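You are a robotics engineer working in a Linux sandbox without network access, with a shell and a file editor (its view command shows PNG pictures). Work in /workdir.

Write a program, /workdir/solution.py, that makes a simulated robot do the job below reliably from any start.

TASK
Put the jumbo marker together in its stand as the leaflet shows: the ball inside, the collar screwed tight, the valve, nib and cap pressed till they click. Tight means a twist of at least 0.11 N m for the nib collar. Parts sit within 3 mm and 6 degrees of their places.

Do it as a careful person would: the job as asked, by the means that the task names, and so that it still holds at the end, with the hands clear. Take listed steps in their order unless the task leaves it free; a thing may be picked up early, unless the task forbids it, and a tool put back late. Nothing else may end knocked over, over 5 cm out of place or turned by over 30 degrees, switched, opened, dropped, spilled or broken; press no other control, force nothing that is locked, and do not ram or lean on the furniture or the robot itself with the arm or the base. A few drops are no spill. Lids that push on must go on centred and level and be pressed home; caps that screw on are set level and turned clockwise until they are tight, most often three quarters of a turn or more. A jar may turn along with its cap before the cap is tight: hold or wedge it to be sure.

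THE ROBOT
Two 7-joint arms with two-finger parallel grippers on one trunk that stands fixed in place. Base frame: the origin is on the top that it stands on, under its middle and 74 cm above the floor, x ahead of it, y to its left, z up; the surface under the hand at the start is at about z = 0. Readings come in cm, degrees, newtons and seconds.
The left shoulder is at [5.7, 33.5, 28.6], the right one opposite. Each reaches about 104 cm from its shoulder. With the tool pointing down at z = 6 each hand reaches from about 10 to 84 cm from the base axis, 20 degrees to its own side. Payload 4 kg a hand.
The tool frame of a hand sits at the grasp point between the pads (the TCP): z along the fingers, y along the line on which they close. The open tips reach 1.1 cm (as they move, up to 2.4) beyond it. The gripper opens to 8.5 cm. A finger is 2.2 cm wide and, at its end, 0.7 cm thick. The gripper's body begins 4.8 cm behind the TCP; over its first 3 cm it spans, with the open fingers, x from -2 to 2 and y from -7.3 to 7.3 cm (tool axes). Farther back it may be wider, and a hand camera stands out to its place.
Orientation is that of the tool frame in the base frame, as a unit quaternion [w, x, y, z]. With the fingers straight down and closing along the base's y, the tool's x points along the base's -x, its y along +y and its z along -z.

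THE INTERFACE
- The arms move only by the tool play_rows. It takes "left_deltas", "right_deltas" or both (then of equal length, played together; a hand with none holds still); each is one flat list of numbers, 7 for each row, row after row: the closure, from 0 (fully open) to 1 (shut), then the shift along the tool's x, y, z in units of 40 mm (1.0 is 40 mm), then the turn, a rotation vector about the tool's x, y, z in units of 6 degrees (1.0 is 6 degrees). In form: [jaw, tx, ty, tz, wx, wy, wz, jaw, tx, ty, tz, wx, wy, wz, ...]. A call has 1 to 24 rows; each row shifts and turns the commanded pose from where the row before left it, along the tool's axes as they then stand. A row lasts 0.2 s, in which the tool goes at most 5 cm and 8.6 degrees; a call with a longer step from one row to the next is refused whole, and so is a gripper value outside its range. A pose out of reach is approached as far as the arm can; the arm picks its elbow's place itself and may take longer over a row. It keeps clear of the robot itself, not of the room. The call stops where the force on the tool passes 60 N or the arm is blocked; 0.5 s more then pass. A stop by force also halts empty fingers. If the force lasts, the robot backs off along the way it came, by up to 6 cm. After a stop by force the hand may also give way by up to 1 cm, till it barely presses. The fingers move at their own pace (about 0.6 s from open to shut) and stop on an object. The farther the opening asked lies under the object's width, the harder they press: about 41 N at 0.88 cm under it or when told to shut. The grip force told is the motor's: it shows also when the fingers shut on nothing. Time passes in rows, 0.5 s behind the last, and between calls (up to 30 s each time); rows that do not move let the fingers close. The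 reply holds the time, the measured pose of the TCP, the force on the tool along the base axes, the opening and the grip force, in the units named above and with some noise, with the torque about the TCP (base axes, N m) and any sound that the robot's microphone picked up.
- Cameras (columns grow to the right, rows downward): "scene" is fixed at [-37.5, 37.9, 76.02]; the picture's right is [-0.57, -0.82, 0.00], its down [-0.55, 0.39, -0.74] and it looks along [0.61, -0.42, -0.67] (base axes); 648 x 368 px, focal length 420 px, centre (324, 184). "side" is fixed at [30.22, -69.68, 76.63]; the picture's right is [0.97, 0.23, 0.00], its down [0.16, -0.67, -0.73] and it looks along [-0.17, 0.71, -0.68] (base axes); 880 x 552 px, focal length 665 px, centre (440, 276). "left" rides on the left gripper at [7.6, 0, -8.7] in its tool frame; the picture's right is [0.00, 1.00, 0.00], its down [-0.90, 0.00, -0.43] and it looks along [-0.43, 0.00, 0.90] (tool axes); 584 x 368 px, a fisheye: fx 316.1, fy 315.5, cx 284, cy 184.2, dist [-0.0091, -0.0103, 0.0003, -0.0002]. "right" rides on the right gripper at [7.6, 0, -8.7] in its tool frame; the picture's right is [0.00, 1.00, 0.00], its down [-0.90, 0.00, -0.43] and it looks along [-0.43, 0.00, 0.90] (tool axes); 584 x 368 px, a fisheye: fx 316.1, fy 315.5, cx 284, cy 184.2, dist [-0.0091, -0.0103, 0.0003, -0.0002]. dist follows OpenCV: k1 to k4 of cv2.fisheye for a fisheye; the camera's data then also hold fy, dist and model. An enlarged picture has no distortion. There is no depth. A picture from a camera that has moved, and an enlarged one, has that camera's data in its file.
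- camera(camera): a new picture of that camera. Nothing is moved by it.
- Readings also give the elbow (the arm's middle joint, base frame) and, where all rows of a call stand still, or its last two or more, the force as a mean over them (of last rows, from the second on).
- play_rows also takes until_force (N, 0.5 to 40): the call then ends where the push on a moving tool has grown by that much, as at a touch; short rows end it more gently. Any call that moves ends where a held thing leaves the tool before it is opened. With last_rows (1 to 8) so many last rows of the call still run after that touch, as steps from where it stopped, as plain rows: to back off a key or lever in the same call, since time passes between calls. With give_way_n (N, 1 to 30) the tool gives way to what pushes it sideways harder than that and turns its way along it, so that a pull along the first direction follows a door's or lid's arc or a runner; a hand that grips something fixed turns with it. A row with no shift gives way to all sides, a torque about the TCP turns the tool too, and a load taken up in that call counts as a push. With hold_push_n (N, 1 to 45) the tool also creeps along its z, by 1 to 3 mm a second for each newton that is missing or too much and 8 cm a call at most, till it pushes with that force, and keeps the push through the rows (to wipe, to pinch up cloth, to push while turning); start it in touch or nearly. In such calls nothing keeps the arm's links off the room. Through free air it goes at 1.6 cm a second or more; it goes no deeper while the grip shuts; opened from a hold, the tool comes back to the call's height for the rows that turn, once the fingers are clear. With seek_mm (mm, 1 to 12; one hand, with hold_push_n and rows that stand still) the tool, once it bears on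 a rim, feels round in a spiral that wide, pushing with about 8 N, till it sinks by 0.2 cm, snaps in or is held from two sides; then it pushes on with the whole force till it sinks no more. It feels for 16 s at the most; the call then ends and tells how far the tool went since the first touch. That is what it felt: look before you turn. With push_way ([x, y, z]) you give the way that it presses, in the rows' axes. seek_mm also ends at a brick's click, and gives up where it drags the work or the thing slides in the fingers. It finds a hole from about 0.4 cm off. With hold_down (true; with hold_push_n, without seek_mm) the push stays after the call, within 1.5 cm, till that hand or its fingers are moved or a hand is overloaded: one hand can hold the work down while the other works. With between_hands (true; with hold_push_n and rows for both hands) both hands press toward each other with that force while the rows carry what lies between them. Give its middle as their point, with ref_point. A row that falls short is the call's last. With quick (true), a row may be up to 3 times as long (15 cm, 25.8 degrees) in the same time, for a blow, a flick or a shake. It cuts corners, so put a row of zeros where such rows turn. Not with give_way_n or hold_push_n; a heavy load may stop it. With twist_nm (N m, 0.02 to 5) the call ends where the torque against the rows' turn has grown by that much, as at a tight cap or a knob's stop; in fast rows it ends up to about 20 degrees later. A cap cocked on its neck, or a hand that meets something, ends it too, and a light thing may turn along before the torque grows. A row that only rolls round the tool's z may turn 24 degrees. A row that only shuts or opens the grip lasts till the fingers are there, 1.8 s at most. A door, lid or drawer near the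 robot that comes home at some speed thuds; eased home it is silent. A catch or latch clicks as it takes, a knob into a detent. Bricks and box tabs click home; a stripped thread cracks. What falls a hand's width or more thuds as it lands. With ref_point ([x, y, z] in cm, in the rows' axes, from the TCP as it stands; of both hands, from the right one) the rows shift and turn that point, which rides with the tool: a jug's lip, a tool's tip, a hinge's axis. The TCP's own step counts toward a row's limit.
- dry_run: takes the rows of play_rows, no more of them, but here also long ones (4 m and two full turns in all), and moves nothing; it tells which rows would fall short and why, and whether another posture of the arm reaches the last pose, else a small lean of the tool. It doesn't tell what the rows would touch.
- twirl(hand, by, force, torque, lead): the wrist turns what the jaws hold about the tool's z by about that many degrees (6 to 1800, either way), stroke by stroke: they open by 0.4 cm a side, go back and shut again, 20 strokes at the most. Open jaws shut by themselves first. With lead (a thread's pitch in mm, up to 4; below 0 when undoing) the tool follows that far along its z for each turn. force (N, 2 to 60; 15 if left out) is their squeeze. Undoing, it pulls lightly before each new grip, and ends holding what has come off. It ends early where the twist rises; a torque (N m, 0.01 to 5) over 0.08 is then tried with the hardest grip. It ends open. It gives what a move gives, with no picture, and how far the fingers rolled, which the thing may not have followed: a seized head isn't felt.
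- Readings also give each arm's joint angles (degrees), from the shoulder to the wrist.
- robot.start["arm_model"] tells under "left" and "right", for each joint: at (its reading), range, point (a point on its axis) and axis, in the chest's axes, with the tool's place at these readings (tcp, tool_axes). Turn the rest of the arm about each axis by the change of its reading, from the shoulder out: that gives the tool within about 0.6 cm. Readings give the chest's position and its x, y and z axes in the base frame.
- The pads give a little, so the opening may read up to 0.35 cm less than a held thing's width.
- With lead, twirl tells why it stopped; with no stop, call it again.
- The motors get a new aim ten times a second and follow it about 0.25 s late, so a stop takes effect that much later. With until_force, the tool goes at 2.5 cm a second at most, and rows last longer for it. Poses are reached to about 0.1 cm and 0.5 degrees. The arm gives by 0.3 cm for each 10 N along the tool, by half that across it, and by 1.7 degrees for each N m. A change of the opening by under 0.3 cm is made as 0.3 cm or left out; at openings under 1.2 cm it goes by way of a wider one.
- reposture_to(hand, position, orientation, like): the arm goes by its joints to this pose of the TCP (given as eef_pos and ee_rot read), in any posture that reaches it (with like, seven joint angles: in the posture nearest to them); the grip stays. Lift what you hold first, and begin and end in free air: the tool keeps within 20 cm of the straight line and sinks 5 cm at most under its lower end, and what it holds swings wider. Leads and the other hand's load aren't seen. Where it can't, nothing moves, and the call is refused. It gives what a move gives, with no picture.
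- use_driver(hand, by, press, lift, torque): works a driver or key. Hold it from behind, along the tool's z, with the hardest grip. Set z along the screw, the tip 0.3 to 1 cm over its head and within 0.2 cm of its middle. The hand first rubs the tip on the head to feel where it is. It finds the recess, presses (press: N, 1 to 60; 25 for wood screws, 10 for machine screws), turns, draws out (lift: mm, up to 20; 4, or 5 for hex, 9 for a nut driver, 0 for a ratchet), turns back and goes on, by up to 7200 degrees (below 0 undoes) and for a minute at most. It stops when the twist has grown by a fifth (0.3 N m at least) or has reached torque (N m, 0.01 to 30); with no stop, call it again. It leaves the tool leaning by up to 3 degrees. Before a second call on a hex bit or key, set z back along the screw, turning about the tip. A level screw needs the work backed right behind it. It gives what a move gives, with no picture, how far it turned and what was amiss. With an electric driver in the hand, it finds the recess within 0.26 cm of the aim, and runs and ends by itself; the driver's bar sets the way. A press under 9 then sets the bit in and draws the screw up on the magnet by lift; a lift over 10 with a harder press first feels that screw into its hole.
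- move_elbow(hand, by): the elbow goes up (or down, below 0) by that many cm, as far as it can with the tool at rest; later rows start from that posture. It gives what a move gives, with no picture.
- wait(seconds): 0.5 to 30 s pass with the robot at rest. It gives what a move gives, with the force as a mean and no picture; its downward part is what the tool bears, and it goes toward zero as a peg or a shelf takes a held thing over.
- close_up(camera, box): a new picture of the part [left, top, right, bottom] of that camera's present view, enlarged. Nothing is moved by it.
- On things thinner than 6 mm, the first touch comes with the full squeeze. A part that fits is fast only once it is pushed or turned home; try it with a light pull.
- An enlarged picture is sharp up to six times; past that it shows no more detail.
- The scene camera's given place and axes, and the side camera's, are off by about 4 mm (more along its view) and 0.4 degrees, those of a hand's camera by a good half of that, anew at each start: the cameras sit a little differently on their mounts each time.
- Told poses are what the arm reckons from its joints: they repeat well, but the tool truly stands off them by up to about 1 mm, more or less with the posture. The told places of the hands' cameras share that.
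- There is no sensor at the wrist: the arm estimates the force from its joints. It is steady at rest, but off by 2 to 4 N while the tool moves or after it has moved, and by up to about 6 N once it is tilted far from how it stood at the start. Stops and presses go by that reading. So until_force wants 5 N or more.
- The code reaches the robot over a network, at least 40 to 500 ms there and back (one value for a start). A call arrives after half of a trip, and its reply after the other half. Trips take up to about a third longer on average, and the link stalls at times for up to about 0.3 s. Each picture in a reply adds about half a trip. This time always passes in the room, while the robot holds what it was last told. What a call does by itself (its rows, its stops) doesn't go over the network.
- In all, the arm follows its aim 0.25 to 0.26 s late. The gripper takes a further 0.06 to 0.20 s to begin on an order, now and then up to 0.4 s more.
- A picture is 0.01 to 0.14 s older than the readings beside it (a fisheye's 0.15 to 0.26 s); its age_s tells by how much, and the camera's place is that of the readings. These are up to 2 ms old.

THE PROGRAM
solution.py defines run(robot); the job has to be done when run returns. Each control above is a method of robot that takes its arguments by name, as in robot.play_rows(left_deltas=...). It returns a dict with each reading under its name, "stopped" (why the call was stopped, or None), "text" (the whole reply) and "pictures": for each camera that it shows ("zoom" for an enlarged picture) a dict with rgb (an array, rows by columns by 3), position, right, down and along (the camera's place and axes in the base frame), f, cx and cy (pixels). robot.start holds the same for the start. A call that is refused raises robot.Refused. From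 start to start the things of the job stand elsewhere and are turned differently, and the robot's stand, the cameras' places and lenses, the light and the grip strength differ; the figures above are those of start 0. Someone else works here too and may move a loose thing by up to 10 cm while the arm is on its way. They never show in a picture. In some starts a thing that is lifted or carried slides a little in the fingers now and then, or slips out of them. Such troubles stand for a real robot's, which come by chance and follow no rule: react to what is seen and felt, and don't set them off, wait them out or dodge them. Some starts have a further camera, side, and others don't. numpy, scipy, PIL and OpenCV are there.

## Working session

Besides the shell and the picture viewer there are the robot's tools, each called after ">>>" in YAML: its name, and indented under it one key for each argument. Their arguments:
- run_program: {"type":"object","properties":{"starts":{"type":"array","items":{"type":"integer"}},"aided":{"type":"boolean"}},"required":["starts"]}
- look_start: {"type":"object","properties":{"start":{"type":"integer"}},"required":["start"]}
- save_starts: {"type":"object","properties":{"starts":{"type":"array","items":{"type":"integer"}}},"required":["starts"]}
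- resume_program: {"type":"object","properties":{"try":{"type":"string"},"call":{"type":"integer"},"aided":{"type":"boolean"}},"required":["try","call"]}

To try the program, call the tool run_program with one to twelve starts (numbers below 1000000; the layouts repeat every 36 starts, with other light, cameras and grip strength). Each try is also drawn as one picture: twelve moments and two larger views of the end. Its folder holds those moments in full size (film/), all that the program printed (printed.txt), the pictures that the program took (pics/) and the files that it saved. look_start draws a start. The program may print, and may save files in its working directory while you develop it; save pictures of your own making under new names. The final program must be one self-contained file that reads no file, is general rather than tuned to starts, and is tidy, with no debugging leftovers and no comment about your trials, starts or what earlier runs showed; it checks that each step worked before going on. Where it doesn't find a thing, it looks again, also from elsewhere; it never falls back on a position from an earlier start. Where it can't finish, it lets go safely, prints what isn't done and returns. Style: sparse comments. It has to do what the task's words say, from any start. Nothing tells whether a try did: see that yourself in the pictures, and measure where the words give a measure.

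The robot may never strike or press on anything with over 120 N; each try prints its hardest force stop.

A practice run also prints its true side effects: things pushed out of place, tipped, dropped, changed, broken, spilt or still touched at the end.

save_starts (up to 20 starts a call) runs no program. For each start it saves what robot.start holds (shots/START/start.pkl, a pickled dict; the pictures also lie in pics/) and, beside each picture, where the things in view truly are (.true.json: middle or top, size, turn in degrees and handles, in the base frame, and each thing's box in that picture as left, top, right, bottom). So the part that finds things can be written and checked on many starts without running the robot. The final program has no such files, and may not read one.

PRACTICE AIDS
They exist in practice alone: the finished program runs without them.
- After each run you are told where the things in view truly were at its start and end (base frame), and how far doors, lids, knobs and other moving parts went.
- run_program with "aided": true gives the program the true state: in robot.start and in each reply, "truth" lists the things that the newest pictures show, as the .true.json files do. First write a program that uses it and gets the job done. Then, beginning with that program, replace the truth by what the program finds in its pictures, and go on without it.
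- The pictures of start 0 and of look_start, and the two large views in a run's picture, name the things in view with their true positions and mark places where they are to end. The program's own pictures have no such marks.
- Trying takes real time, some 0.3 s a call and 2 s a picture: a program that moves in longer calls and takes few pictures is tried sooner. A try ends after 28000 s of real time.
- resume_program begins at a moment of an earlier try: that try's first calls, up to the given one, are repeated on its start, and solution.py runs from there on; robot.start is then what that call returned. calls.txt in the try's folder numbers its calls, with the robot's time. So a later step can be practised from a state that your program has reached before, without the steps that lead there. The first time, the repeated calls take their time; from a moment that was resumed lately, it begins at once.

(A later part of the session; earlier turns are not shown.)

```bash
cd /workdir; wc -l src/*.py; cat src/kin.py
```

```text
   63 src/base0.py
  169 src/cell.py
   38 src/dbg.py
   97 src/dev.py
   21 src/e1.py
   14 src/e2.py
   17 src/e3.py
    9 src/e4.py
  277 src/kin.py
  230 src/vis.py
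   78 src/x0.py
   10 src/x1.py
 1023 total
"""Puts the jumbo marker together: ball, valve, collar, nib, cap. Lengths in cm."""
import math

import cv2
import numpy as np
from scipy.spatial.transform import Rotation

UP = np.array([0.0, 0.0, 1.0])
HANDS = ("left", "right")
OTHER = {"left": "right", "right": "left"}
FULL_GAP = 8.53
LENS = np.array([7.6, 0.0, -8.7])
LENS_WAY = np.array([-0.43, 0.0, 0.903])


class Trouble(Exception):
    pass


# ---------------------------------------------------------------- geometry

def unit(v):
    v = np.asarray(v, float)
    return v / np.linalg.norm(v, axis=-1, keepdims=True)


def heading(azimuth, elevation=0.0):
    a, e = math.radians(azimuth), math.radians(elevation)
    return np.array([math.cos(a) * math.cos(e), math.sin(a) * math.cos(e), math.sin(e)])


def azimuth_of(v):
    return math.degrees(math.atan2(v[1], v[0]))


def angle_between(a, b):
    return math.degrees(math.acos(np.clip(unit(a) @ unit(b), -1, 1)))


def spin(axis, degrees):
    return Rotation.from_rotvec(unit(axis) * math.radians(degrees)).as_matrix()


def swing(a, b):
    """The shortest rotation that takes direction a to direction b."""
    n = np.cross(a, b)
    return spin(n, angle_between(a, b)) if np.linalg.norm(n) > 1e-9 else np.eye(3)


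def frame(z, x=None):
    z = unit(z)
    x = np.eye(3)[np.argmin(abs(z))] if x is None else np.asarray(x, float)
    x = unit(x - z * (x @ z))
    return np.column_stack([x, np.cross(z, x), z])


def flat(v):
    return np.array([v[0], v[1], 0.0])


def turns(axis, angles):
    k = np.cross(np.eye(3), axis)
    return np.eye(3) + np.sin(angles)[:, None, None] * k + (1 - np.cos(angles))[:, None, None] * (k @ k)


def wrap(a):
    return (a + np.pi) % (2 * np.pi) - np.pi


# ---------------------------------------------------------------- the robot's shape

def tip_reach(gap):
    return float(np.interp(gap, [0, 3, 5, 7, 8.5], [2.4, 2.38, 2.15, 1.7, 1.1]))


def hand_spheres(gap):
    """Rows of x, y, z, radius in the tool frame; the first PAD_SPHERES are the pads."""
    g, tip = gap / 2, tip_reach(gap)
    knuckle = np.interp(gap, [0, 3, 8.5], [5.5, 5.9, 6.4]), np.interp(gap, [0, 3, 8.5], [-6.3, -7.1, -8.9])
    s = [(x, k * (g + 0.35), tip - 0.35, 0.36) for k in (-1, 1) for x in (-0.75, 0, 0.75)]
    s += [(x, k * (g + 0.68), tip - z, 0.7) for k in (-1, 1) for x in (-0.45, 0.45) for z in (1.25, 2.2, 3.1)]
    for k in (-1, 1):
        s += [(x, k * (g + y), tip - z, 0.95) for x in (-0.55, 0.55) for y, z in ((0.8, 4.4), (2.4, 5.0))]
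        s += [(0, k * (knuckle[0] * t + (g + 2.4) * (1 - t)), knuckle[1] * t + (tip - 5) * (1 - t), 1.45)
              for t in (0.35, 0.7, 1)]
        s += [(0, k * (g / 2 + 1.1), -5.6, 2.0), (0, k * 2.2, -7.8, 2.4), (-4.3, k * 0.6, -9.4, 1.7),
              (5.5, k * 2.7, -15.2, 2.3)]
    s += [(0, 0, z, 4.1) for z in (-12.5, -16, -19.5, -23)]
    s += [(-4.3, 0, -11.2, 2.0), (8.0, 0, -9.9, 2.1), (5.0, 0, -11.5, 1.2), (5.5, 0, -15.2, 2.3)]
    return np.array(s, float)


PAD_SPHERES = 18


class Arm:
    """Kinematics from the robot's arm model. Joint angles in radians, many postures at once."""

    def __init__(self, model, chest):
        self.limits = np.radians(model["range"])
        self.axes, self.points = unit(model["axis"]), np.array(model["point"]) + chest
        self.tcp, self.tool = np.array(model["tcp"]) + chest, np.array(model["tool_axes"]).T
        self.tool = Rotation.from_matrix(self.tool).as_matrix()
        p, r, points, axes = self.forward(-np.radians(model["at"])[None])
        self.tcp, self.tool, self.points, self.axes = p[0], r[0], points[0], axes[0]
        self.signs = np.sign([a[1] if i % 2 else a[2] for i, a in enumerate(self.axes)])
        self.foot = flat(self.points[0])
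        self.shoulder = self.foot + UP * self.points[1, 2]
        self.upper, self.fore, self.hand = np.diff([*self.points[[1, 3, 5], 2], self.tcp[2]])

    def forward(self, q):
        r, t = np.tile(np.eye(3), (len(q), 1, 1)), np.zeros((len(q), 3))
        points, axes = np.empty((len(q), 7, 3)), np.empty((len(q), 7, 3))
        for i in range(7):
            points[:, i], axes[:, i] = r @ self.points[i] + t, r @ self.axes[i]
            r = r @ turns(self.axes[i], q[:, i])
            t = points[:, i] - r @ self.points[i]
        return r @ self.tcp + t, r @ self.tool, points, axes

    def refine(self, q, p, r, steps=4):
        for step in range(steps + 1):
            at, rot, points, axes = self.forward(q)
            miss = np.hstack([p - at, 30 * Rotation.from_matrix(r @ rot.transpose(0, 2, 1)).as_rotvec()])
            if step == steps:
                return q, np.linalg.norm(miss, axis=1) < 0.1
            jac = np.concatenate([np.cross(axes, at[:, None] - points), 30 * axes], 2)
            q = q + (jac @ np.linalg.solve(jac.transpose(0, 2, 1) @ jac + 0.05 * np.eye(6), miss[..., None]))[..., 0]

    def postures(self, p, r):
        """Postures that reach a pose, all round the elbow's circle."""
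        line = p - r[:, 2] * self.hand - self.shoulder
        d = np.linalg.norm(line)
        bend = (d * d - self.upper ** 2 - self.fore ** 2) / (2 * self.upper * self.fore)
        if not math.cos(self.limits[3, 1]) < bend < 0.97:
            return np.empty((0, 7))
        along = (d * d + self.upper ** 2 - self.fore ** 2) / (2 * d)
        ring, swivel = frame(line, UP + [1e-3, 0, 0]), np.radians(np.arange(-84, 85, 12))[:, None]
        out = np.cos(swivel) * ring[:, 0] + np.sin(swivel) * ring[:, 1]
        upper = unit(along * ring[:, 2] + math.sqrt(self.upper ** 2 - along ** 2) * out)
        hinge = unit(np.cross(upper, line))
        first = np.stack([np.cross(hinge, upper), hinge, upper], 2)
        last = (first @ spin([0, 1, 0], math.degrees(math.acos(bend)))).transpose(0, 2, 1) @ r @ self.tool.T

        def both_ways(m):
            a = np.stack([np.arctan2(m[:, 1, 2], m[:, 0, 2]), np.arccos(np.clip(m[:, 2, 2], -1, 1)),
                          np.arctan2(m[:, 2, 1], -m[:, 2, 0])], 1)
            return a, a * [1, -1, 1] + [np.pi, 0, np.pi]

        elbow = np.full((len(swivel), 1), math.acos(bend))
        q = np.vstack([np.hstack([a, elbow, b]) for a in both_ways(first) for b in both_ways(last)])
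        q = wrap(q * self.signs)
        q = q[self.slack(q) > 0]
        if len(q):
            q, reached = self.refine(q, p, r, 3)
            q = q[reached]
        return q

    def slack(self, q):
        """Degrees left to the nearest joint limit."""
        return np.degrees(np.minimum(q - self.limits[:, 0], self.limits[:, 1] - q).min(1))

    def spheres(self, q, tool_spheres):
        p, r, points, _ = self.forward(q)
        joints = points[:, [1, 3, 5]]
        links = [(0, 0.25, 5.3), (0, 0.42, 5.0), (0, 0.6, 5.0), (0, 0.8, 5.6), (1, 0, 7.0), (1, 0.25, 5.5),
                 (1, 0.45, 4.5), (1, 0.65, 4.2), (1, 0.82, 4.8), (1, 1, 5.8)]
        arm = np.stack([joints[:, i] * (1 - t) + joints[:, i + 1] * t for i, t, _ in links], 1)
        hand = p[:, None] + tool_spheres[:, :3] @ r.transpose(0, 2, 1)
        return arm, np.array([link[2] for link in links]), hand


class Obstacles:
    """Boxes and capsules, each with the margin that it is to be given."""

    def __init__(self, *others):
        self.boxes = [b for o in others for b in o.boxes]
        self.capsules = [c for o in others for c in o.capsules]

    def box(self, centre, axes, half, margin=0.0):
        self.boxes.append((np.asarray(centre, float), axes, np.asarray(half, float), margin))

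    def capsule(self, a, b, radius):
        self.capsules.append((np.asarray(a, float), np.asarray(b, float) - a + 1e-6, radius))

    def distance(self, points):
        shape, points = points.shape[:-1], points.reshape(-1, 3)
        best = np.full(len(points), 1e3)
        for centre, axes, half, margin in self.boxes:
            d = abs((points - centre) @ axes) - half
            out = np.maximum(d, 0)
            inside = np.minimum(np.maximum(np.maximum(d[:, 0], d[:, 1]), d[:, 2]), 0)
            best = np.minimum(best, np.sqrt(np.einsum("ij,ij->i", out, out)) + inside - margin)
        for a, way, radius in self.capsules:
            d = points - a
            d = d - np.clip(d @ way / (way @ way), 0, 1)[:, None] * way
            best = np.minimum(best, np.sqrt(np.einsum("ij,ij->i", d, d)) - radius)
        return best.reshape(shape)

    def clearance(self, centres, radii):
        return (self.distance(centres) - radii).min(-1)


class Space:
    """Where one arm may go, with a given hand shape, among given obstacles."""

    def __init__(self, arm, obstacles, tool_spheres):
        self.arm, self.obstacles, self.tool_spheres = arm, obstacles, tool_spheres
        self.column = Obstacles()
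        self.column.capsule(arm.foot, arm.shoulder, 5.2)
        self.column.capsule(arm.shoulder, arm.shoulder, 7.4)

    def hand_clearance(self, p, r):
        hand = p[..., None, :] + self.tool_spheres[:, :3] @ np.swapaxes(r, -1, -2)
        return Obstacles(self.obstacles, self.column).clearance(hand, self.tool_spheres[:, 3])

    def arm_clearance(self, q):
        links, radii, hand = self.arm.spheres(q, self.tool_spheres)
        big = self.tool_spheres[:, 3] > 1.6
        own = np.linalg.norm(hand[:, big, None] - links[:, None, :4], axis=-1)
        own = (own - self.tool_spheres[big, 3, None] - radii[:4]).min((1, 2))
        return np.minimum.reduce([self.obstacles.clearance(links, radii) - 1.0, own,
                                  self.column.clearance(links[:, 5:], radii[5:])])

    def clearance(self, q):
        return np.minimum(self.arm_clearance(q), self.hand_clearance(*self.arm.forward(q)[:2]))

    def postures(self, p, r, slack=4.0):
        """The clear postures for a pose, and how awkward each is."""
        q = self.arm.postures(p, r)
        if not len(q):
            return q, np.empty(0)
        room, spare = self.arm_clearance(q), self.arm.slack(q)
        cost = np.maximum(0, 6 - room) * 0.5 + np.maximum(0, 20 - spare) * 0.1 + abs(q[:, 0]) * 0.4
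        cost += np.maximum(0, 0.3 - abs(q[:, 5])) * 6 + (q[:, 5] < 0) * 1.0 + abs(q[:, 2]) * 0.3
        good = (room > 0.3) & (spare > slack)
        return q[good], cost[good]

    def route(self, start, goal, rng, tries=400):
        """Postures to pass through so that straight moves of the joints stay clear; None if there are none."""
        ends = self.clearance(np.array([start, goal])) - 0.15
        lever = np.array([1, 1, 0.8, 0.9, 0.5, 0.5, 0.2])

        def free(a, b):
            q = np.linspace(a, b, int(abs((b - a) * lever).sum() / 0.035) + 2)
            need = np.minimum.reduce([np.full(len(q), 2.0)] + [
                end + 3.0 * np.linalg.norm((q - at) * lever, axis=1) for end, at in zip(ends, (start, goal))])
            for some in (slice(None, None, 7), slice(None)):
                if (self.clearance(q[some]) < need[some]).any():
                    return False
            return True

        if free(start, goal):
            return [goal]
        low = np.maximum(np.minimum(start, goal) - 0.9, self.arm.limits[:, 0] + 0.1)
        high = np.minimum(np.maximum(start, goal) + 0.9, self.arm.limits[:, 1] - 0.1)
        trees = [[start]], [[goal]]

        def nearest(tree, q):
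            return min(tree, key=lambda branch: np.linalg.norm((branch[-1] - q) * lever))

        for k in range(tries):
            mine, theirs = trees[k % 2], trees[1 - k % 2]
            q = rng.uniform(low, high)
            branch = nearest(mine, q)
            q = branch[-1] + (q - branch[-1]) * min(1, rng.uniform(0.2, 0.9) / np.linalg.norm((q - branch[-1]) * lever))
            if not free(branch[-1], q):
                continue
            mine.append(branch + [q])
            rest = nearest(theirs, q)
            if free(q, rest[-1]):
                path = (mine[-1] + rest[::-1])[::1 - 2 * (k % 2)]
                short, i = [], 0
                while i < len(path) - 1:
                    i = next(j for j in range(len(path) - 1, i, -1) if j == i + 1 or free(path[i], path[j]))
                    short.append(path[i])
                return short
        return None
```

```bash
cd /workdir; cat src/vis.py
```

```text
# ---------------------------------------------------------------- pictures

class View:
    """A picture with its camera; hidden marks what fingers cover."""

    def __init__(self, picture, offset=np.zeros(3)):
        self.rgb = picture["rgb"]
        self.axes = np.column_stack([picture["right"], picture["down"], picture["along"]])
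        self.axes = Rotation.from_matrix(self.axes).as_matrix()
        self.at = picture["position"] + self.axes @ offset
        self.focal = np.array([picture["f"], picture.get("fy", picture["f"])])
        self.centre = np.array([picture["cx"], picture["cy"]]) - 0.5
        self.bend = picture["dist"] if picture.get("model") == "fisheye" else None
        self.size = np.array(self.rgb.shape[1::-1])
        self.hidden = np.zeros(self.rgb.shape[:2], np.uint8)
        self.keys = {}

    def project(self, points):
        p = (np.asarray(points, float) - self.at) @ self.axes
        if self.bend is None:
            return p[..., :2] / np.maximum(p[..., 2:], 0.5) * self.focal + self.centre
        r = np.linalg.norm(p[..., :2], axis=-1, keepdims=True) + 1e-9
        t = np.arctan2(r, p[..., 2:])
        t = t * (1 + sum(k * np.minimum(t, 1.4) ** (2 * i + 2) for i, k in enumerate(self.bend)))
        return p[..., :2] / r * t * self.focal + self.centre

    def scale(self, point):
        """Pixels to a cm at this point."""
        across = frame(point - self.at)[:, :2].T * 0.1
        return math.sqrt(abs(np.linalg.det(self.project(point + across) - self.project(point)))) * 10

    def hide(self, pieces, grow=0.0):
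        for piece in pieces:
            piece = piece[(piece - self.at) @ self.axes[:, 2] > 1]
            if len(piece) > 2:
                hull = cv2.convexHull(np.int32(np.clip(self.project(piece), -9000, 9000)))
                cv2.fillConvexPoly(self.hidden, hull, 1)
                if grow:
                    cv2.polylines(self.hidden, [hull], True, 1, int(2 * grow * self.scale(piece.mean(0))) + 1)

    def key(self, name):
        """An image that is high where the colour is of this kind; a clear edge is a step of about 1."""
        if name not in self.keys:
            r, g, b = cv2.split(cv2.GaussianBlur(np.float32(self.rgb), (0, 0), 0.8))
            total = r + g + b + 30
            self.keys[name] = {"orange": lambda: (2 * r - g - b) / total * 4.5,
                               "blue": lambda: (b - r) / total * 6,
                               "dark": lambda: -np.log(np.maximum(r, g) + 15) * 2.8,
                               "white": lambda: np.log(np.minimum(g, b) + 15) * 4.5,
                               "wood": lambda: (r - b) / total * 6}[name]()
        return self.keys[name]

    def sample(self, name, pixels):
        """The key at these pixels, nan where it cannot be seen."""
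        grid = np.float32(pixels.reshape(len(pixels), -1, 2))
        value = cv2.remap(self.key(name), grid, None, cv2.INTER_LINEAR, borderMode=cv2.BORDER_REPLICATE)
        value[cv2.remap(self.hidden, grid, None, cv2.INTER_NEAREST, borderValue=1) > 0] = np.nan
        return value.reshape(pixels.shape[:-1])


class Shape:
    """A thing made of convex pieces, round about its z."""

    def __init__(self, name, colour, *profiles):
        self.name, self.colour, self.profiles = name, colour, profiles
        t = np.linspace(0, 2 * np.pi, 40, endpoint=False)
        self.pieces = [np.vstack([np.stack([r * np.cos(t), r * np.sin(t), h + 0 * t], 1) for h, r in profile])
                       for profile in profiles]
        self.length, self.radius = np.vstack(profiles).max(0)

    def placed(self, foot, axis):
        return [foot + piece @ frame(axis).T for piece in self.pieces]


VALVE = Shape("valve", "orange", [(0, 0.585), (0.2, 0.772), (2.2, 0.772)], [(2.2, 1.015), (2.4, 1.015)],
              [(2.4, 0.597), (3.34, 0.597), (3.4, 0.54)])
COLLAR = Shape("collar", "dark", [(0, 1.335), (0.045, 1.38), (1.64, 1.38), (1.7, 1.315)],
               [(1.7, 1.082), (3.63, 1.082), (4.0, 0.957)])
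NIB = Shape("nib", "white", [(0, 0.495), (0.105, 0.595), (3.0, 0.595), (3.3, 0.52), (3.52, 0.33), (3.6, 0.05)])
CAP = Shape("cap", "blue", [(0, 1.37), (0.035, 1.402), (4.7, 1.402), (4.92, 1.24)])
BARREL = Shape("barrel", "white", [(0, 1.31), (5.12, 1.31), (5.27, 1.265)], [(5.27, 1.05), (6.31, 1.05), (6.5, 0.985)])


def outline(view, pieces, spacing):
    """Points on the outline of convex pieces, and the outward normals there in the picture."""
    pixels = [view.project(piece) for piece in pieces]
    hulls = [cv2.convexHull(np.float32(u), returnPoints=False)[:, 0] for u in pixels]
    found = []
    for i, (piece, u, hull) in enumerate(zip(pieces, pixels, hulls)):
        after = np.roll(hull, -1)
        edge = u[after] - u[hull]
        length = np.linalg.norm(edge, axis=1) + 1e-9
        run = np.cumsum(length)
        at = np.arange(spacing / 2, run[-1], spacing)
        k = np.searchsorted(run, at)
        t = (1 - (run[k] - at) / length[k])[:, None]
        points = piece[hull[k]] * (1 - t) + piece[after[k]] * t
        normals = edge[k, ::-1] * [1, -1] / length[k, None]
        beyond, keep = view.project(points) + normals * 1.5, np.ones(len(k), bool)
        for j, (v, other) in enumerate(zip(pixels, hulls)):
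            if j != i:
                side = (v[np.roll(other, -1)] - v[other])[:, ::-1] * [1, -1]
                keep &= (beyond @ side.T > (v[other] * side).sum(1)).any(1)
        found.append((points[keep], normals[keep]))
    return np.vstack([f[0] for f in found]), np.vstack([f[1] for f in found])


def edges(view, colour, pixels, normals, reach):
    """How far along each normal the key falls most steeply, and by how much."""
    steps = np.arange(-int(reach) - 4, int(reach) + 5)
    line = pixels[:, None] + steps[:, None] * normals[:, None]
    profile = np.mean([view.sample(colour, line + k * normals[:, None, ::-1] * [1, -1]) for k in (-1.2, 0, 1.2)], 0)
    fall = np.nan_to_num(profile[:, :-4] + profile[:, 1:-3] - profile[:, 3:-1] - profile[:, 4:]) * 0.6
    steps = steps[2:-2]
    peak = (fall[:, 1:-1] >= fall[:, :-2]) & (fall[:, 1:-1] >= fall[:, 2:])
    liking = np.sqrt(np.maximum(fall[:, 1:-1], 0)) * peak * np.exp(-0.5 * (steps[1:-1] / reach) ** 2)
    k, rows = liking.argmax(1) + 1, np.arange(len(pixels))
    before, top, after = fall[rows, k - 1], fall[rows, k], fall[rows, k + 1]
    shift = steps[k] + np.clip(0.5 * (before - after) / (before - 2 * top + after - 1e-9), -1, 1)
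    seen = np.isfinite(profile[:, len(steps) // 2:len(steps) // 2 + 5]).all(1)
    return shift, np.clip(top, 0, 1) * (liking.max(1) > 0) * seen, seen


class Pose:
    """Where a round thing is: the middle of its lower end, and the way to its upper end."""

    def __init__(self, foot, axis, score=0.0):
        self.foot, self.axis, self.score = np.asarray(foot, float), unit(axis), score

    def at(self, height):
        return self.foot + self.axis * height

    def moved(self, p, r):
        return Pose(p + r @ self.foot, r @ self.axis, self.score)

    def seen_from(self, p, r):
        return Pose(r.T @ (self.foot - p), r.T @ self.axis, self.score)


def search(view, shape, poses, reach):
    """For each pose, the shift across the view that puts the outline best on the picture; the best come first."""
    found = []
    for pose in poses:
        middle = pose.at(shape.length / 2)
        scale = view.scale(middle)
        points, normals = outline(view, shape.placed(pose.foot, pose.axis), 0.16 * scale)
        grid = np.arange(-reach, reach + 0.01, 0.1)
        shifts = np.stack(np.meshgrid(grid, grid), -1).reshape(-1, 2) @ frame(middle - view.at)[:, :2].T
        pixels = view.project(points) + (view.project(middle + shifts) - view.project(middle))[:, None]
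        side = normals * max(0.11 * scale, 1.5)
        step = view.sample(shape.colour, pixels - side) - view.sample(shape.colour, pixels + side)
        score = np.nan_to_num(np.clip(step, -0.5, 1)).sum(1) / (np.isfinite(step).sum(1) + 0.15 * len(points))
        found.append(Pose(pose.foot + shifts[score.argmax()], pose.axis, score.max()))
    return sorted(found, key=lambda pose: -pose.score)


def fit(views, shape, pose, stiffness, reaches=(0.3, 0.2, 0.12, 0.08, 0.05, 0.05)):
    """Refines a pose on the outlines. stiffness(pose) gives rows on (shift, turn) and what they should come to."""
    for reach in reaches:
        middle, normal, target, hits = pose.at(shape.length / 2), np.eye(6) * 1e-3, np.zeros(6), []
        for view in views:
            scale = view.scale(middle)
            points, normals = outline(view, shape.placed(pose.foot, pose.axis), max(2.0, 0.05 * scale))
            pixels = view.project(points)
            span = max(2.5, reach * scale)
            shift, weight, seen = edges(view, shape.colour, pixels, normals, span)
            grad = np.stack([((view.project(points + 0.01 * e) - pixels) * normals).sum(1) for e in np.eye(3)], 1) * 100
            rows = np.hstack([grad, np.cross(points - middle, grad)]) / scale
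            weight = weight / (1 + (shift / (0.4 * span)) ** 2) ** 2 / max(0.06, 3 / scale) ** 2
            normal += rows.T @ (rows * weight[:, None])
            target += rows.T @ (shift / scale * weight)
            hits.append(((abs(shift) < max(1.0, 0.025 * scale)) & (weight > 0)).sum() / (seen.sum() + 5))
        rows, wanted = stiffness(pose)
        step = np.linalg.solve(normal + rows.T @ rows, target + rows.T @ wanted)
        turn = Rotation.from_rotvec(step[3:]).as_matrix()
        pose = Pose(middle + step[:3] + turn @ (pose.foot - middle), turn @ pose.axis, min(hits))
    return pose


def tied(shape, anchor, ways, give, lean):
    """Springs that hold a pose near an anchor: give (cm) along the columns of ways, lean (degrees) about them."""
    def stiffness(pose):
        rows = np.kron(np.eye(2), ways.T) / np.concatenate([give, np.radians(lean)])[:, None]
        miss = anchor.at(shape.length / 2) - pose.at(shape.length / 2)
        return rows, rows @ np.concatenate([miss, np.cross(pose.axis, anchor.axis)])
    return stiffness


def block_of(xs, ys, zs):
    return np.array([(x, y, z) for x in xs for y in ys for z in zs], float)


def finger_pieces(gap):
    """The gripper as convex pieces in the tool frame."""
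    g, tip = gap / 2, tip_reach(gap)
    pieces = [block_of((-2, 2), (-4.2, 4.2), (-4.8, -10)), block_of((-3.8, 3.8), (-3.8, 3.8), (-10, -30))]
    for k in (-1, 1):
        pieces += [block_of((-1.1, 1.1), (k * g, k * (g + 0.72)), (tip, tip - 3.75)),
                   block_of((-0.75, 0.75), (k * (g + 0.7), k * (g + 1.38)), (tip - 0.6, tip - 4.2)),
                   np.vstack([block_of((-1.5, 1.5), (k * g, k * (g + 1.5)), (tip - 3.75,)),
                              block_of((-1.5, 1.5), (k * (g + 3.1),), (tip - 4.5,)),
                              block_of((-2, 2), (k * 0.5, k * 7.2), (-7, -9.5))])]
    return pieces


def mount_error(view, p, r, gap):
    """How far a hand's camera sits off its told place, in its own axes, by the light strips on the open fingers."""
    g, tip = gap / 2, tip_reach(gap)
    marks = [((1.1, k * (g + y), tip - z), (0, k * out, 0)) for k in (-1, 1)
             for y, out, first in ((0.18, -1, 0.5), (0.72, 1, 1.2)) for z in np.linspace(first, 3.5, 14)]
    marks += [((1.1, k * (g + y), tip - 3.75), (0, 0, -1)) for k in (-1, 1) for y in np.linspace(0.28, 0.62, 8)]
    points, outward = p + np.array([m[0] for m in marks]) @ r.T, np.array([m[1] for m in marks]) @ r.T
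    pixels = view.project(points)
    normals = unit(view.project(points + 0.01 * np.cross(outward, r[:, 0])) - pixels)[:, ::-1] * [1, -1]
    normals *= np.sign(((view.project(points + 0.01 * outward) - pixels) * normals).sum(1))[:, None]
    grid = np.arange(-0.77, 0.78, 0.07)
    shifts = block_of(grid, grid, grid)
    tried = view.project(points + shifts[:, None])
    step = view.sample("white", tried - 2 * normals) - view.sample("white", tried + 2 * normals)
    score = np.nan_to_num(np.clip(step, -1, 1.5)).mean(1)
    shift = shifts[score.argmax()]
    for _ in range(5):
        pixels = view.project(points + shift)
        miss, weight, _ = edges(view, "white", pixels, normals, 2.5)
        rows = np.stack([((view.project(points + shift + 0.01 * e) - pixels) * normals).sum(1) for e in np.eye(3)], 1) * 100
        weight = weight / (1 + miss ** 2)
        shift = shift + np.linalg.solve(rows.T @ (rows * weight[:, None]) + np.eye(3), rows.T @ (miss * weight))
    return -shift @ view.axes if score.max() > 1.0 else np.zeros(3)
```

```bash
cd /workdir; cat src/cell.py; cat src/dbg.py
```

```text
# ---------------------------------------------------------------- the robot in its room

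BOARD_TOP, BLOCK_TOP, MOUTH = 1.2, 2.4, 13.0
BOARD, BLOCK = (np.array([4.0, 0, 0]), (12.0, 24.0)), (np.array([2.0, 15.0, 0]), (7.5, 2.2))
LEAFLET_LEAN, LEAFLET_HALF = 36.07, (21.0, 16.4)


class Room:
    """The furniture round the board. Its frame has the stand at the origin and x toward the window."""

    def __init__(self, origin, yaw, leaflet_middle, leaflet_yaw):
        self.origin, self.axes = flat(origin), spin(UP, yaw)
        self.leaflet = np.asarray(leaflet_middle, float), spin(UP, leaflet_yaw) @ spin([0, 1, 0], LEAFLET_LEAN)

    def place(self, local):
        return self.origin + np.asarray(local, float) @ self.axes.T

    def local(self, point):
        return (point - self.origin) @ self.axes

    def ground(self, points):
        at = self.local(points)
        height = np.zeros(at.shape[:-1])
        for (middle, half), top in ((BOARD, BOARD_TOP), (BLOCK, BLOCK_TOP)):
            height = np.where((abs(at - middle)[..., :2] < half).all(-1), top, height)
        return height

    def surfaces(self):
        found = Obstacles()
        found.box([0, 0, -10], np.eye(3), [300, 300, 10])
        found.box(self.place(BOARD[0]), self.axes, [*BOARD[1], BOARD_TOP])
        found.box(self.place(BLOCK[0]), self.axes, [*BLOCK[1], BLOCK_TOP])
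        return found

    def furniture(self):
        found = Obstacles()
        found.box(self.place([63, 0, 0]), self.axes, [20, 300, 300])
        found.box(self.place([35, -104, 0]), self.axes, [19, 50, 31], 1.5)
        found.box(self.place([35, -104, 0]), self.axes, [12, 48, 44], 1.5)
        found.box(self.place([0, 135, 0]), self.axes, [100, 50, 50])
        found.box(*self.leaflet, [0.3, *LEAFLET_HALF], 1.2)
        for yaw in (0, 45):
            found.box(self.origin, self.axes @ spin(UP, yaw), [3.0, 3.0, 2.8], 0.4)
        found.capsule(self.origin, self.origin + UP * 3.2, 2.4)
        return found


def mast():
    found = Obstacles()
    found.capsule([-1.4, 0, 10], [-15.7, 0, 72], 3.2)
    found.capsule([-14, 0, 84], [-11, 0, 84], 10)
    found.capsule([0, 0, 0], [0, 0, 4], 5.4)
    found.box([-1.5, 0, 8.8], np.eye(3), [9, 3, 1.5], 0.7)
    return found


class Cell:
    """The robot's calls, with what is known of its state."""

    def __init__(self, robot):
        self.robot, self.reading, self.heard = robot, robot.start, ""
        chest = np.array(robot.start["chest position"])
        self.arms = {h: Arm(robot.start["arm_model"][h], chest) for h in HANDS}
        self.aim = {h: self.pose(h) for h in HANDS}
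        self.closure = {h: 0.0 for h in HANDS}
        self.lens = {h: robot.start["pictures"][h] for h in HANDS}
        self.offset = {h: mount_error(View(self.lens[h]), *self.pose(h), self.gap(h)) for h in HANDS}
        self.rng = np.random.default_rng(0)

    def pose(self, hand):
        w, x, y, z = self.reading[hand + "_ee_rot"]
        return np.array(self.reading[hand + "_eef_pos"]), Rotation.from_quat([x, y, z, w]).as_matrix()

    def joints(self, hand):
        return np.radians(self.reading[hand + "_joint angles"])

    def gap(self, hand):
        return self.reading[hand + "_finger_gap"]

    def force(self, hand):
        return np.array(self.reading[hand + "_contact_force"])

    def call(self, name, **arguments):
        self.reading = getattr(self.robot, name)(**arguments)
        return self.reading["stopped"]

    def play(self, hand, rows, **options):
        for i in range(0, len(rows), 24):
            self.closure[hand] = rows[i][0]
            stopped = self.call("play_rows", **{hand + "_deltas": [float(v) for v in np.ravel(rows[i:i + 24])]}, **options)
            if stopped:
                return stopped

    def shift(self, hand, p, r=None, step=2.0, still=0, **options):
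        """Moves the tool straight to a pose; tells why it was stopped, if it was."""
        p0, r0 = self.aim[hand]
        r = r0 if r is None else r
        turn = Rotation.from_matrix(r0.T @ r).as_rotvec()
        n = max(1, math.ceil(np.linalg.norm(p - p0) / step), math.ceil(math.degrees(np.linalg.norm(turn)) / 5))
        rows = [[self.closure[hand], *((p - p0) @ r0 @ Rotation.from_rotvec(turn * i / n).as_matrix() / n / 4),
                 *(np.degrees(turn) / n / 6)] for i in range(n)]
        stopped = self.play(hand, rows + [[self.closure[hand]] + [0] * 6] * still, **options)
        self.aim[hand] = self.pose(hand) if stopped else (np.array(p, float), r)
        return stopped

    def grip(self, hand, gap):
        self.play(hand, [[float(np.clip(1 - gap / FULL_GAP, 0, 1))] + [0] * 6])
        return self.gap(hand)

    def follow(self, hand, postures):
        """Goes through postures in hops short enough for the joints to go straight."""
        for goal in postures:
            start = self.joints(hand)
            hops = math.ceil(math.degrees(abs((goal - start) * [1, 1, 1, 1, 0.8, 0.8, 0.4]).max()) / 45)
            for q in np.linspace(start, goal, hops + 1)[1:]:
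                p, r = (v[0] for v in self.arms[hand].forward(q[None])[:2])
                x, y, z, w = Rotation.from_matrix(r).as_quat().tolist()
                try:
                    stopped = self.call("reposture_to", hand=hand, position=p.tolist(), orientation=[w, x, y, z],
                                        like=np.degrees(q).tolist())
                except self.robot.Refused:
                    return False
                self.aim[hand] = self.pose(hand) if stopped else (p, r)
                if stopped:
                    return False
        return True

    def body(self, hand, q=None):
        """An arm as an obstacle to the other."""
        arm, found = self.arms[hand], Obstacles()
        p, r, points, _ = (v[0] for v in arm.forward((self.joints(hand) if q is None else q)[None]))
        found.capsule(points[1], points[3], 6.8)
        found.capsule(points[3], points[5], 6.3)
        found.capsule(points[5], p - r[:, 2] * 13, 5.0)
        found.box(p + r @ [0, 0, -7.5], r, [2, 7, 4], 1.0)
        found.box(p + r @ [0, 0, -0.5], r, [1.1, 1.4 + self.gap(hand) / 2, 3], 1.0)
        found.box(p + r @ [2, 0, -12.3], r, [7.6, 4.0, 4], 1.0)
        return found

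    def column(self, hand):
        arm, found = self.arms[hand], Obstacles()
        found.capsule(arm.foot, arm.shoulder, 5.2)
        found.capsule(arm.shoulder, arm.shoulder, 7.4)
        return found

    def fingers(self, hand):
        p, r = self.pose(hand)
        return [p + piece @ r.T for piece in finger_pieces(self.gap(hand))]

    def view(self, hand, picture):
        view = View(picture, self.offset[hand])
        for h in HANDS:
            view.hide(self.fingers(h), 0.06 if h == hand else 0.25)
        return view

    def look(self, hand):
        return self.view(hand, self.robot.camera(camera=hand)["pictures"][hand])

    def close_up(self, hand, point, radius):
        p, r = self.pose(hand)
        along = r @ unit(LENS_WAY)
        whole = View({**self.lens[hand], "position": p + r @ LENS, "right": r[:, 1], "along": along,
                      "down": np.cross(along, r[:, 1])}, self.offset[hand])
        half = radius * whole.scale(point)
        middle = np.clip(whole.project(point), 12, whole.size - 12)
        box = [*np.maximum(middle - half, 0), *np.minimum(middle + half, whole.size)]
        return self.view(hand, self.robot.close_up(camera=hand, box=[int(v) for v in box])["pictures"]["zoom"])


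# ================= dev only
import pickle, time
np.set_printoptions(precision=2,suppress=True,linewidth=170)
TRUTH={}; LOG=[]
NAMES={'valve':'pump valve','collar':'nib collar','nib':'felt nib','cap':'jumbo cap','ball':'mixing ball','barrel':'marker barrel'}
def say(*a): print(*[round(float(x),2) if isinstance(x,(float,np.floating)) else x for x in a],flush=True)
class Spy:
    def __init__(s,robot):
        s.r=robot; s.start=robot.start; s.Refused=robot.Refused; s.n=0; s.note(robot.start); s.loud=True
    def note(s,r):
        for t in r.get('truth',[]) or []: TRUTH[t['name']]=t
    def __getattr__(s,name):
        def f(**k):
            s.n+=1
            try: r=getattr(s.r,name)(**k)
            except s.Refused as e:
                say('#%d'%s.n,name,'REFUSED',e,k if name!='play_rows' else ''); raise
            s.note(r)
            if 'time_s' in r:
                h=k.get('hand') or ('left' if 'left_deltas' in k else 'right')
                ex=[l for l in r['text'].split('\n') if not l.startswith(('left_','right_','time_s','chest','left joints','right joints'))]
                if (s.loud and name!='reposture_to') or ex:
                    say('#%d'%s.n,name[:6],h[0],'t',r['time_s'],r[h+'_eef_pos'],'F',r[h+'_contact_force'],'M',r[h+'_moment'],'gap',r[h+'_finger_gap'],r[h+'_grip_force'],{a:b for a,b in k.items() if 'deltas' not in a and name!='reposture_to'} or '',ex or '')
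            return r
        return f
def snap(name,view,items):
    im=view.rgb.copy(); im[view.hidden>0]=im[view.hidden>0]*0.8+np.array([0,25,0])
    for shape,pose in items:
        P,N=outline(view,shape.placed(pose.foot,pose.axis),7)
        for u in view.project(P): cv2.circle(im,(int(u[0]*8),int(u[1]*8)),8,(255,0,0),-1,cv2.LINE_AA,3)
    LOG.append(name); cv2.imwrite('v%03d_%s.png'%(len(LOG),name),im[...,::-1])
def true_room():
    b,L=TRUTH['marker barrel'],TRUTH['jumbo marker leaflet']
    return Room(b['centre'],b['yaw']+90,L['centre'],L['yaw']+90)
def tru(n):
    t=TRUTH[NAMES[n]]; return n,t['centre'],'tilt',t['tilt'],'yaw',t['yaw']
```

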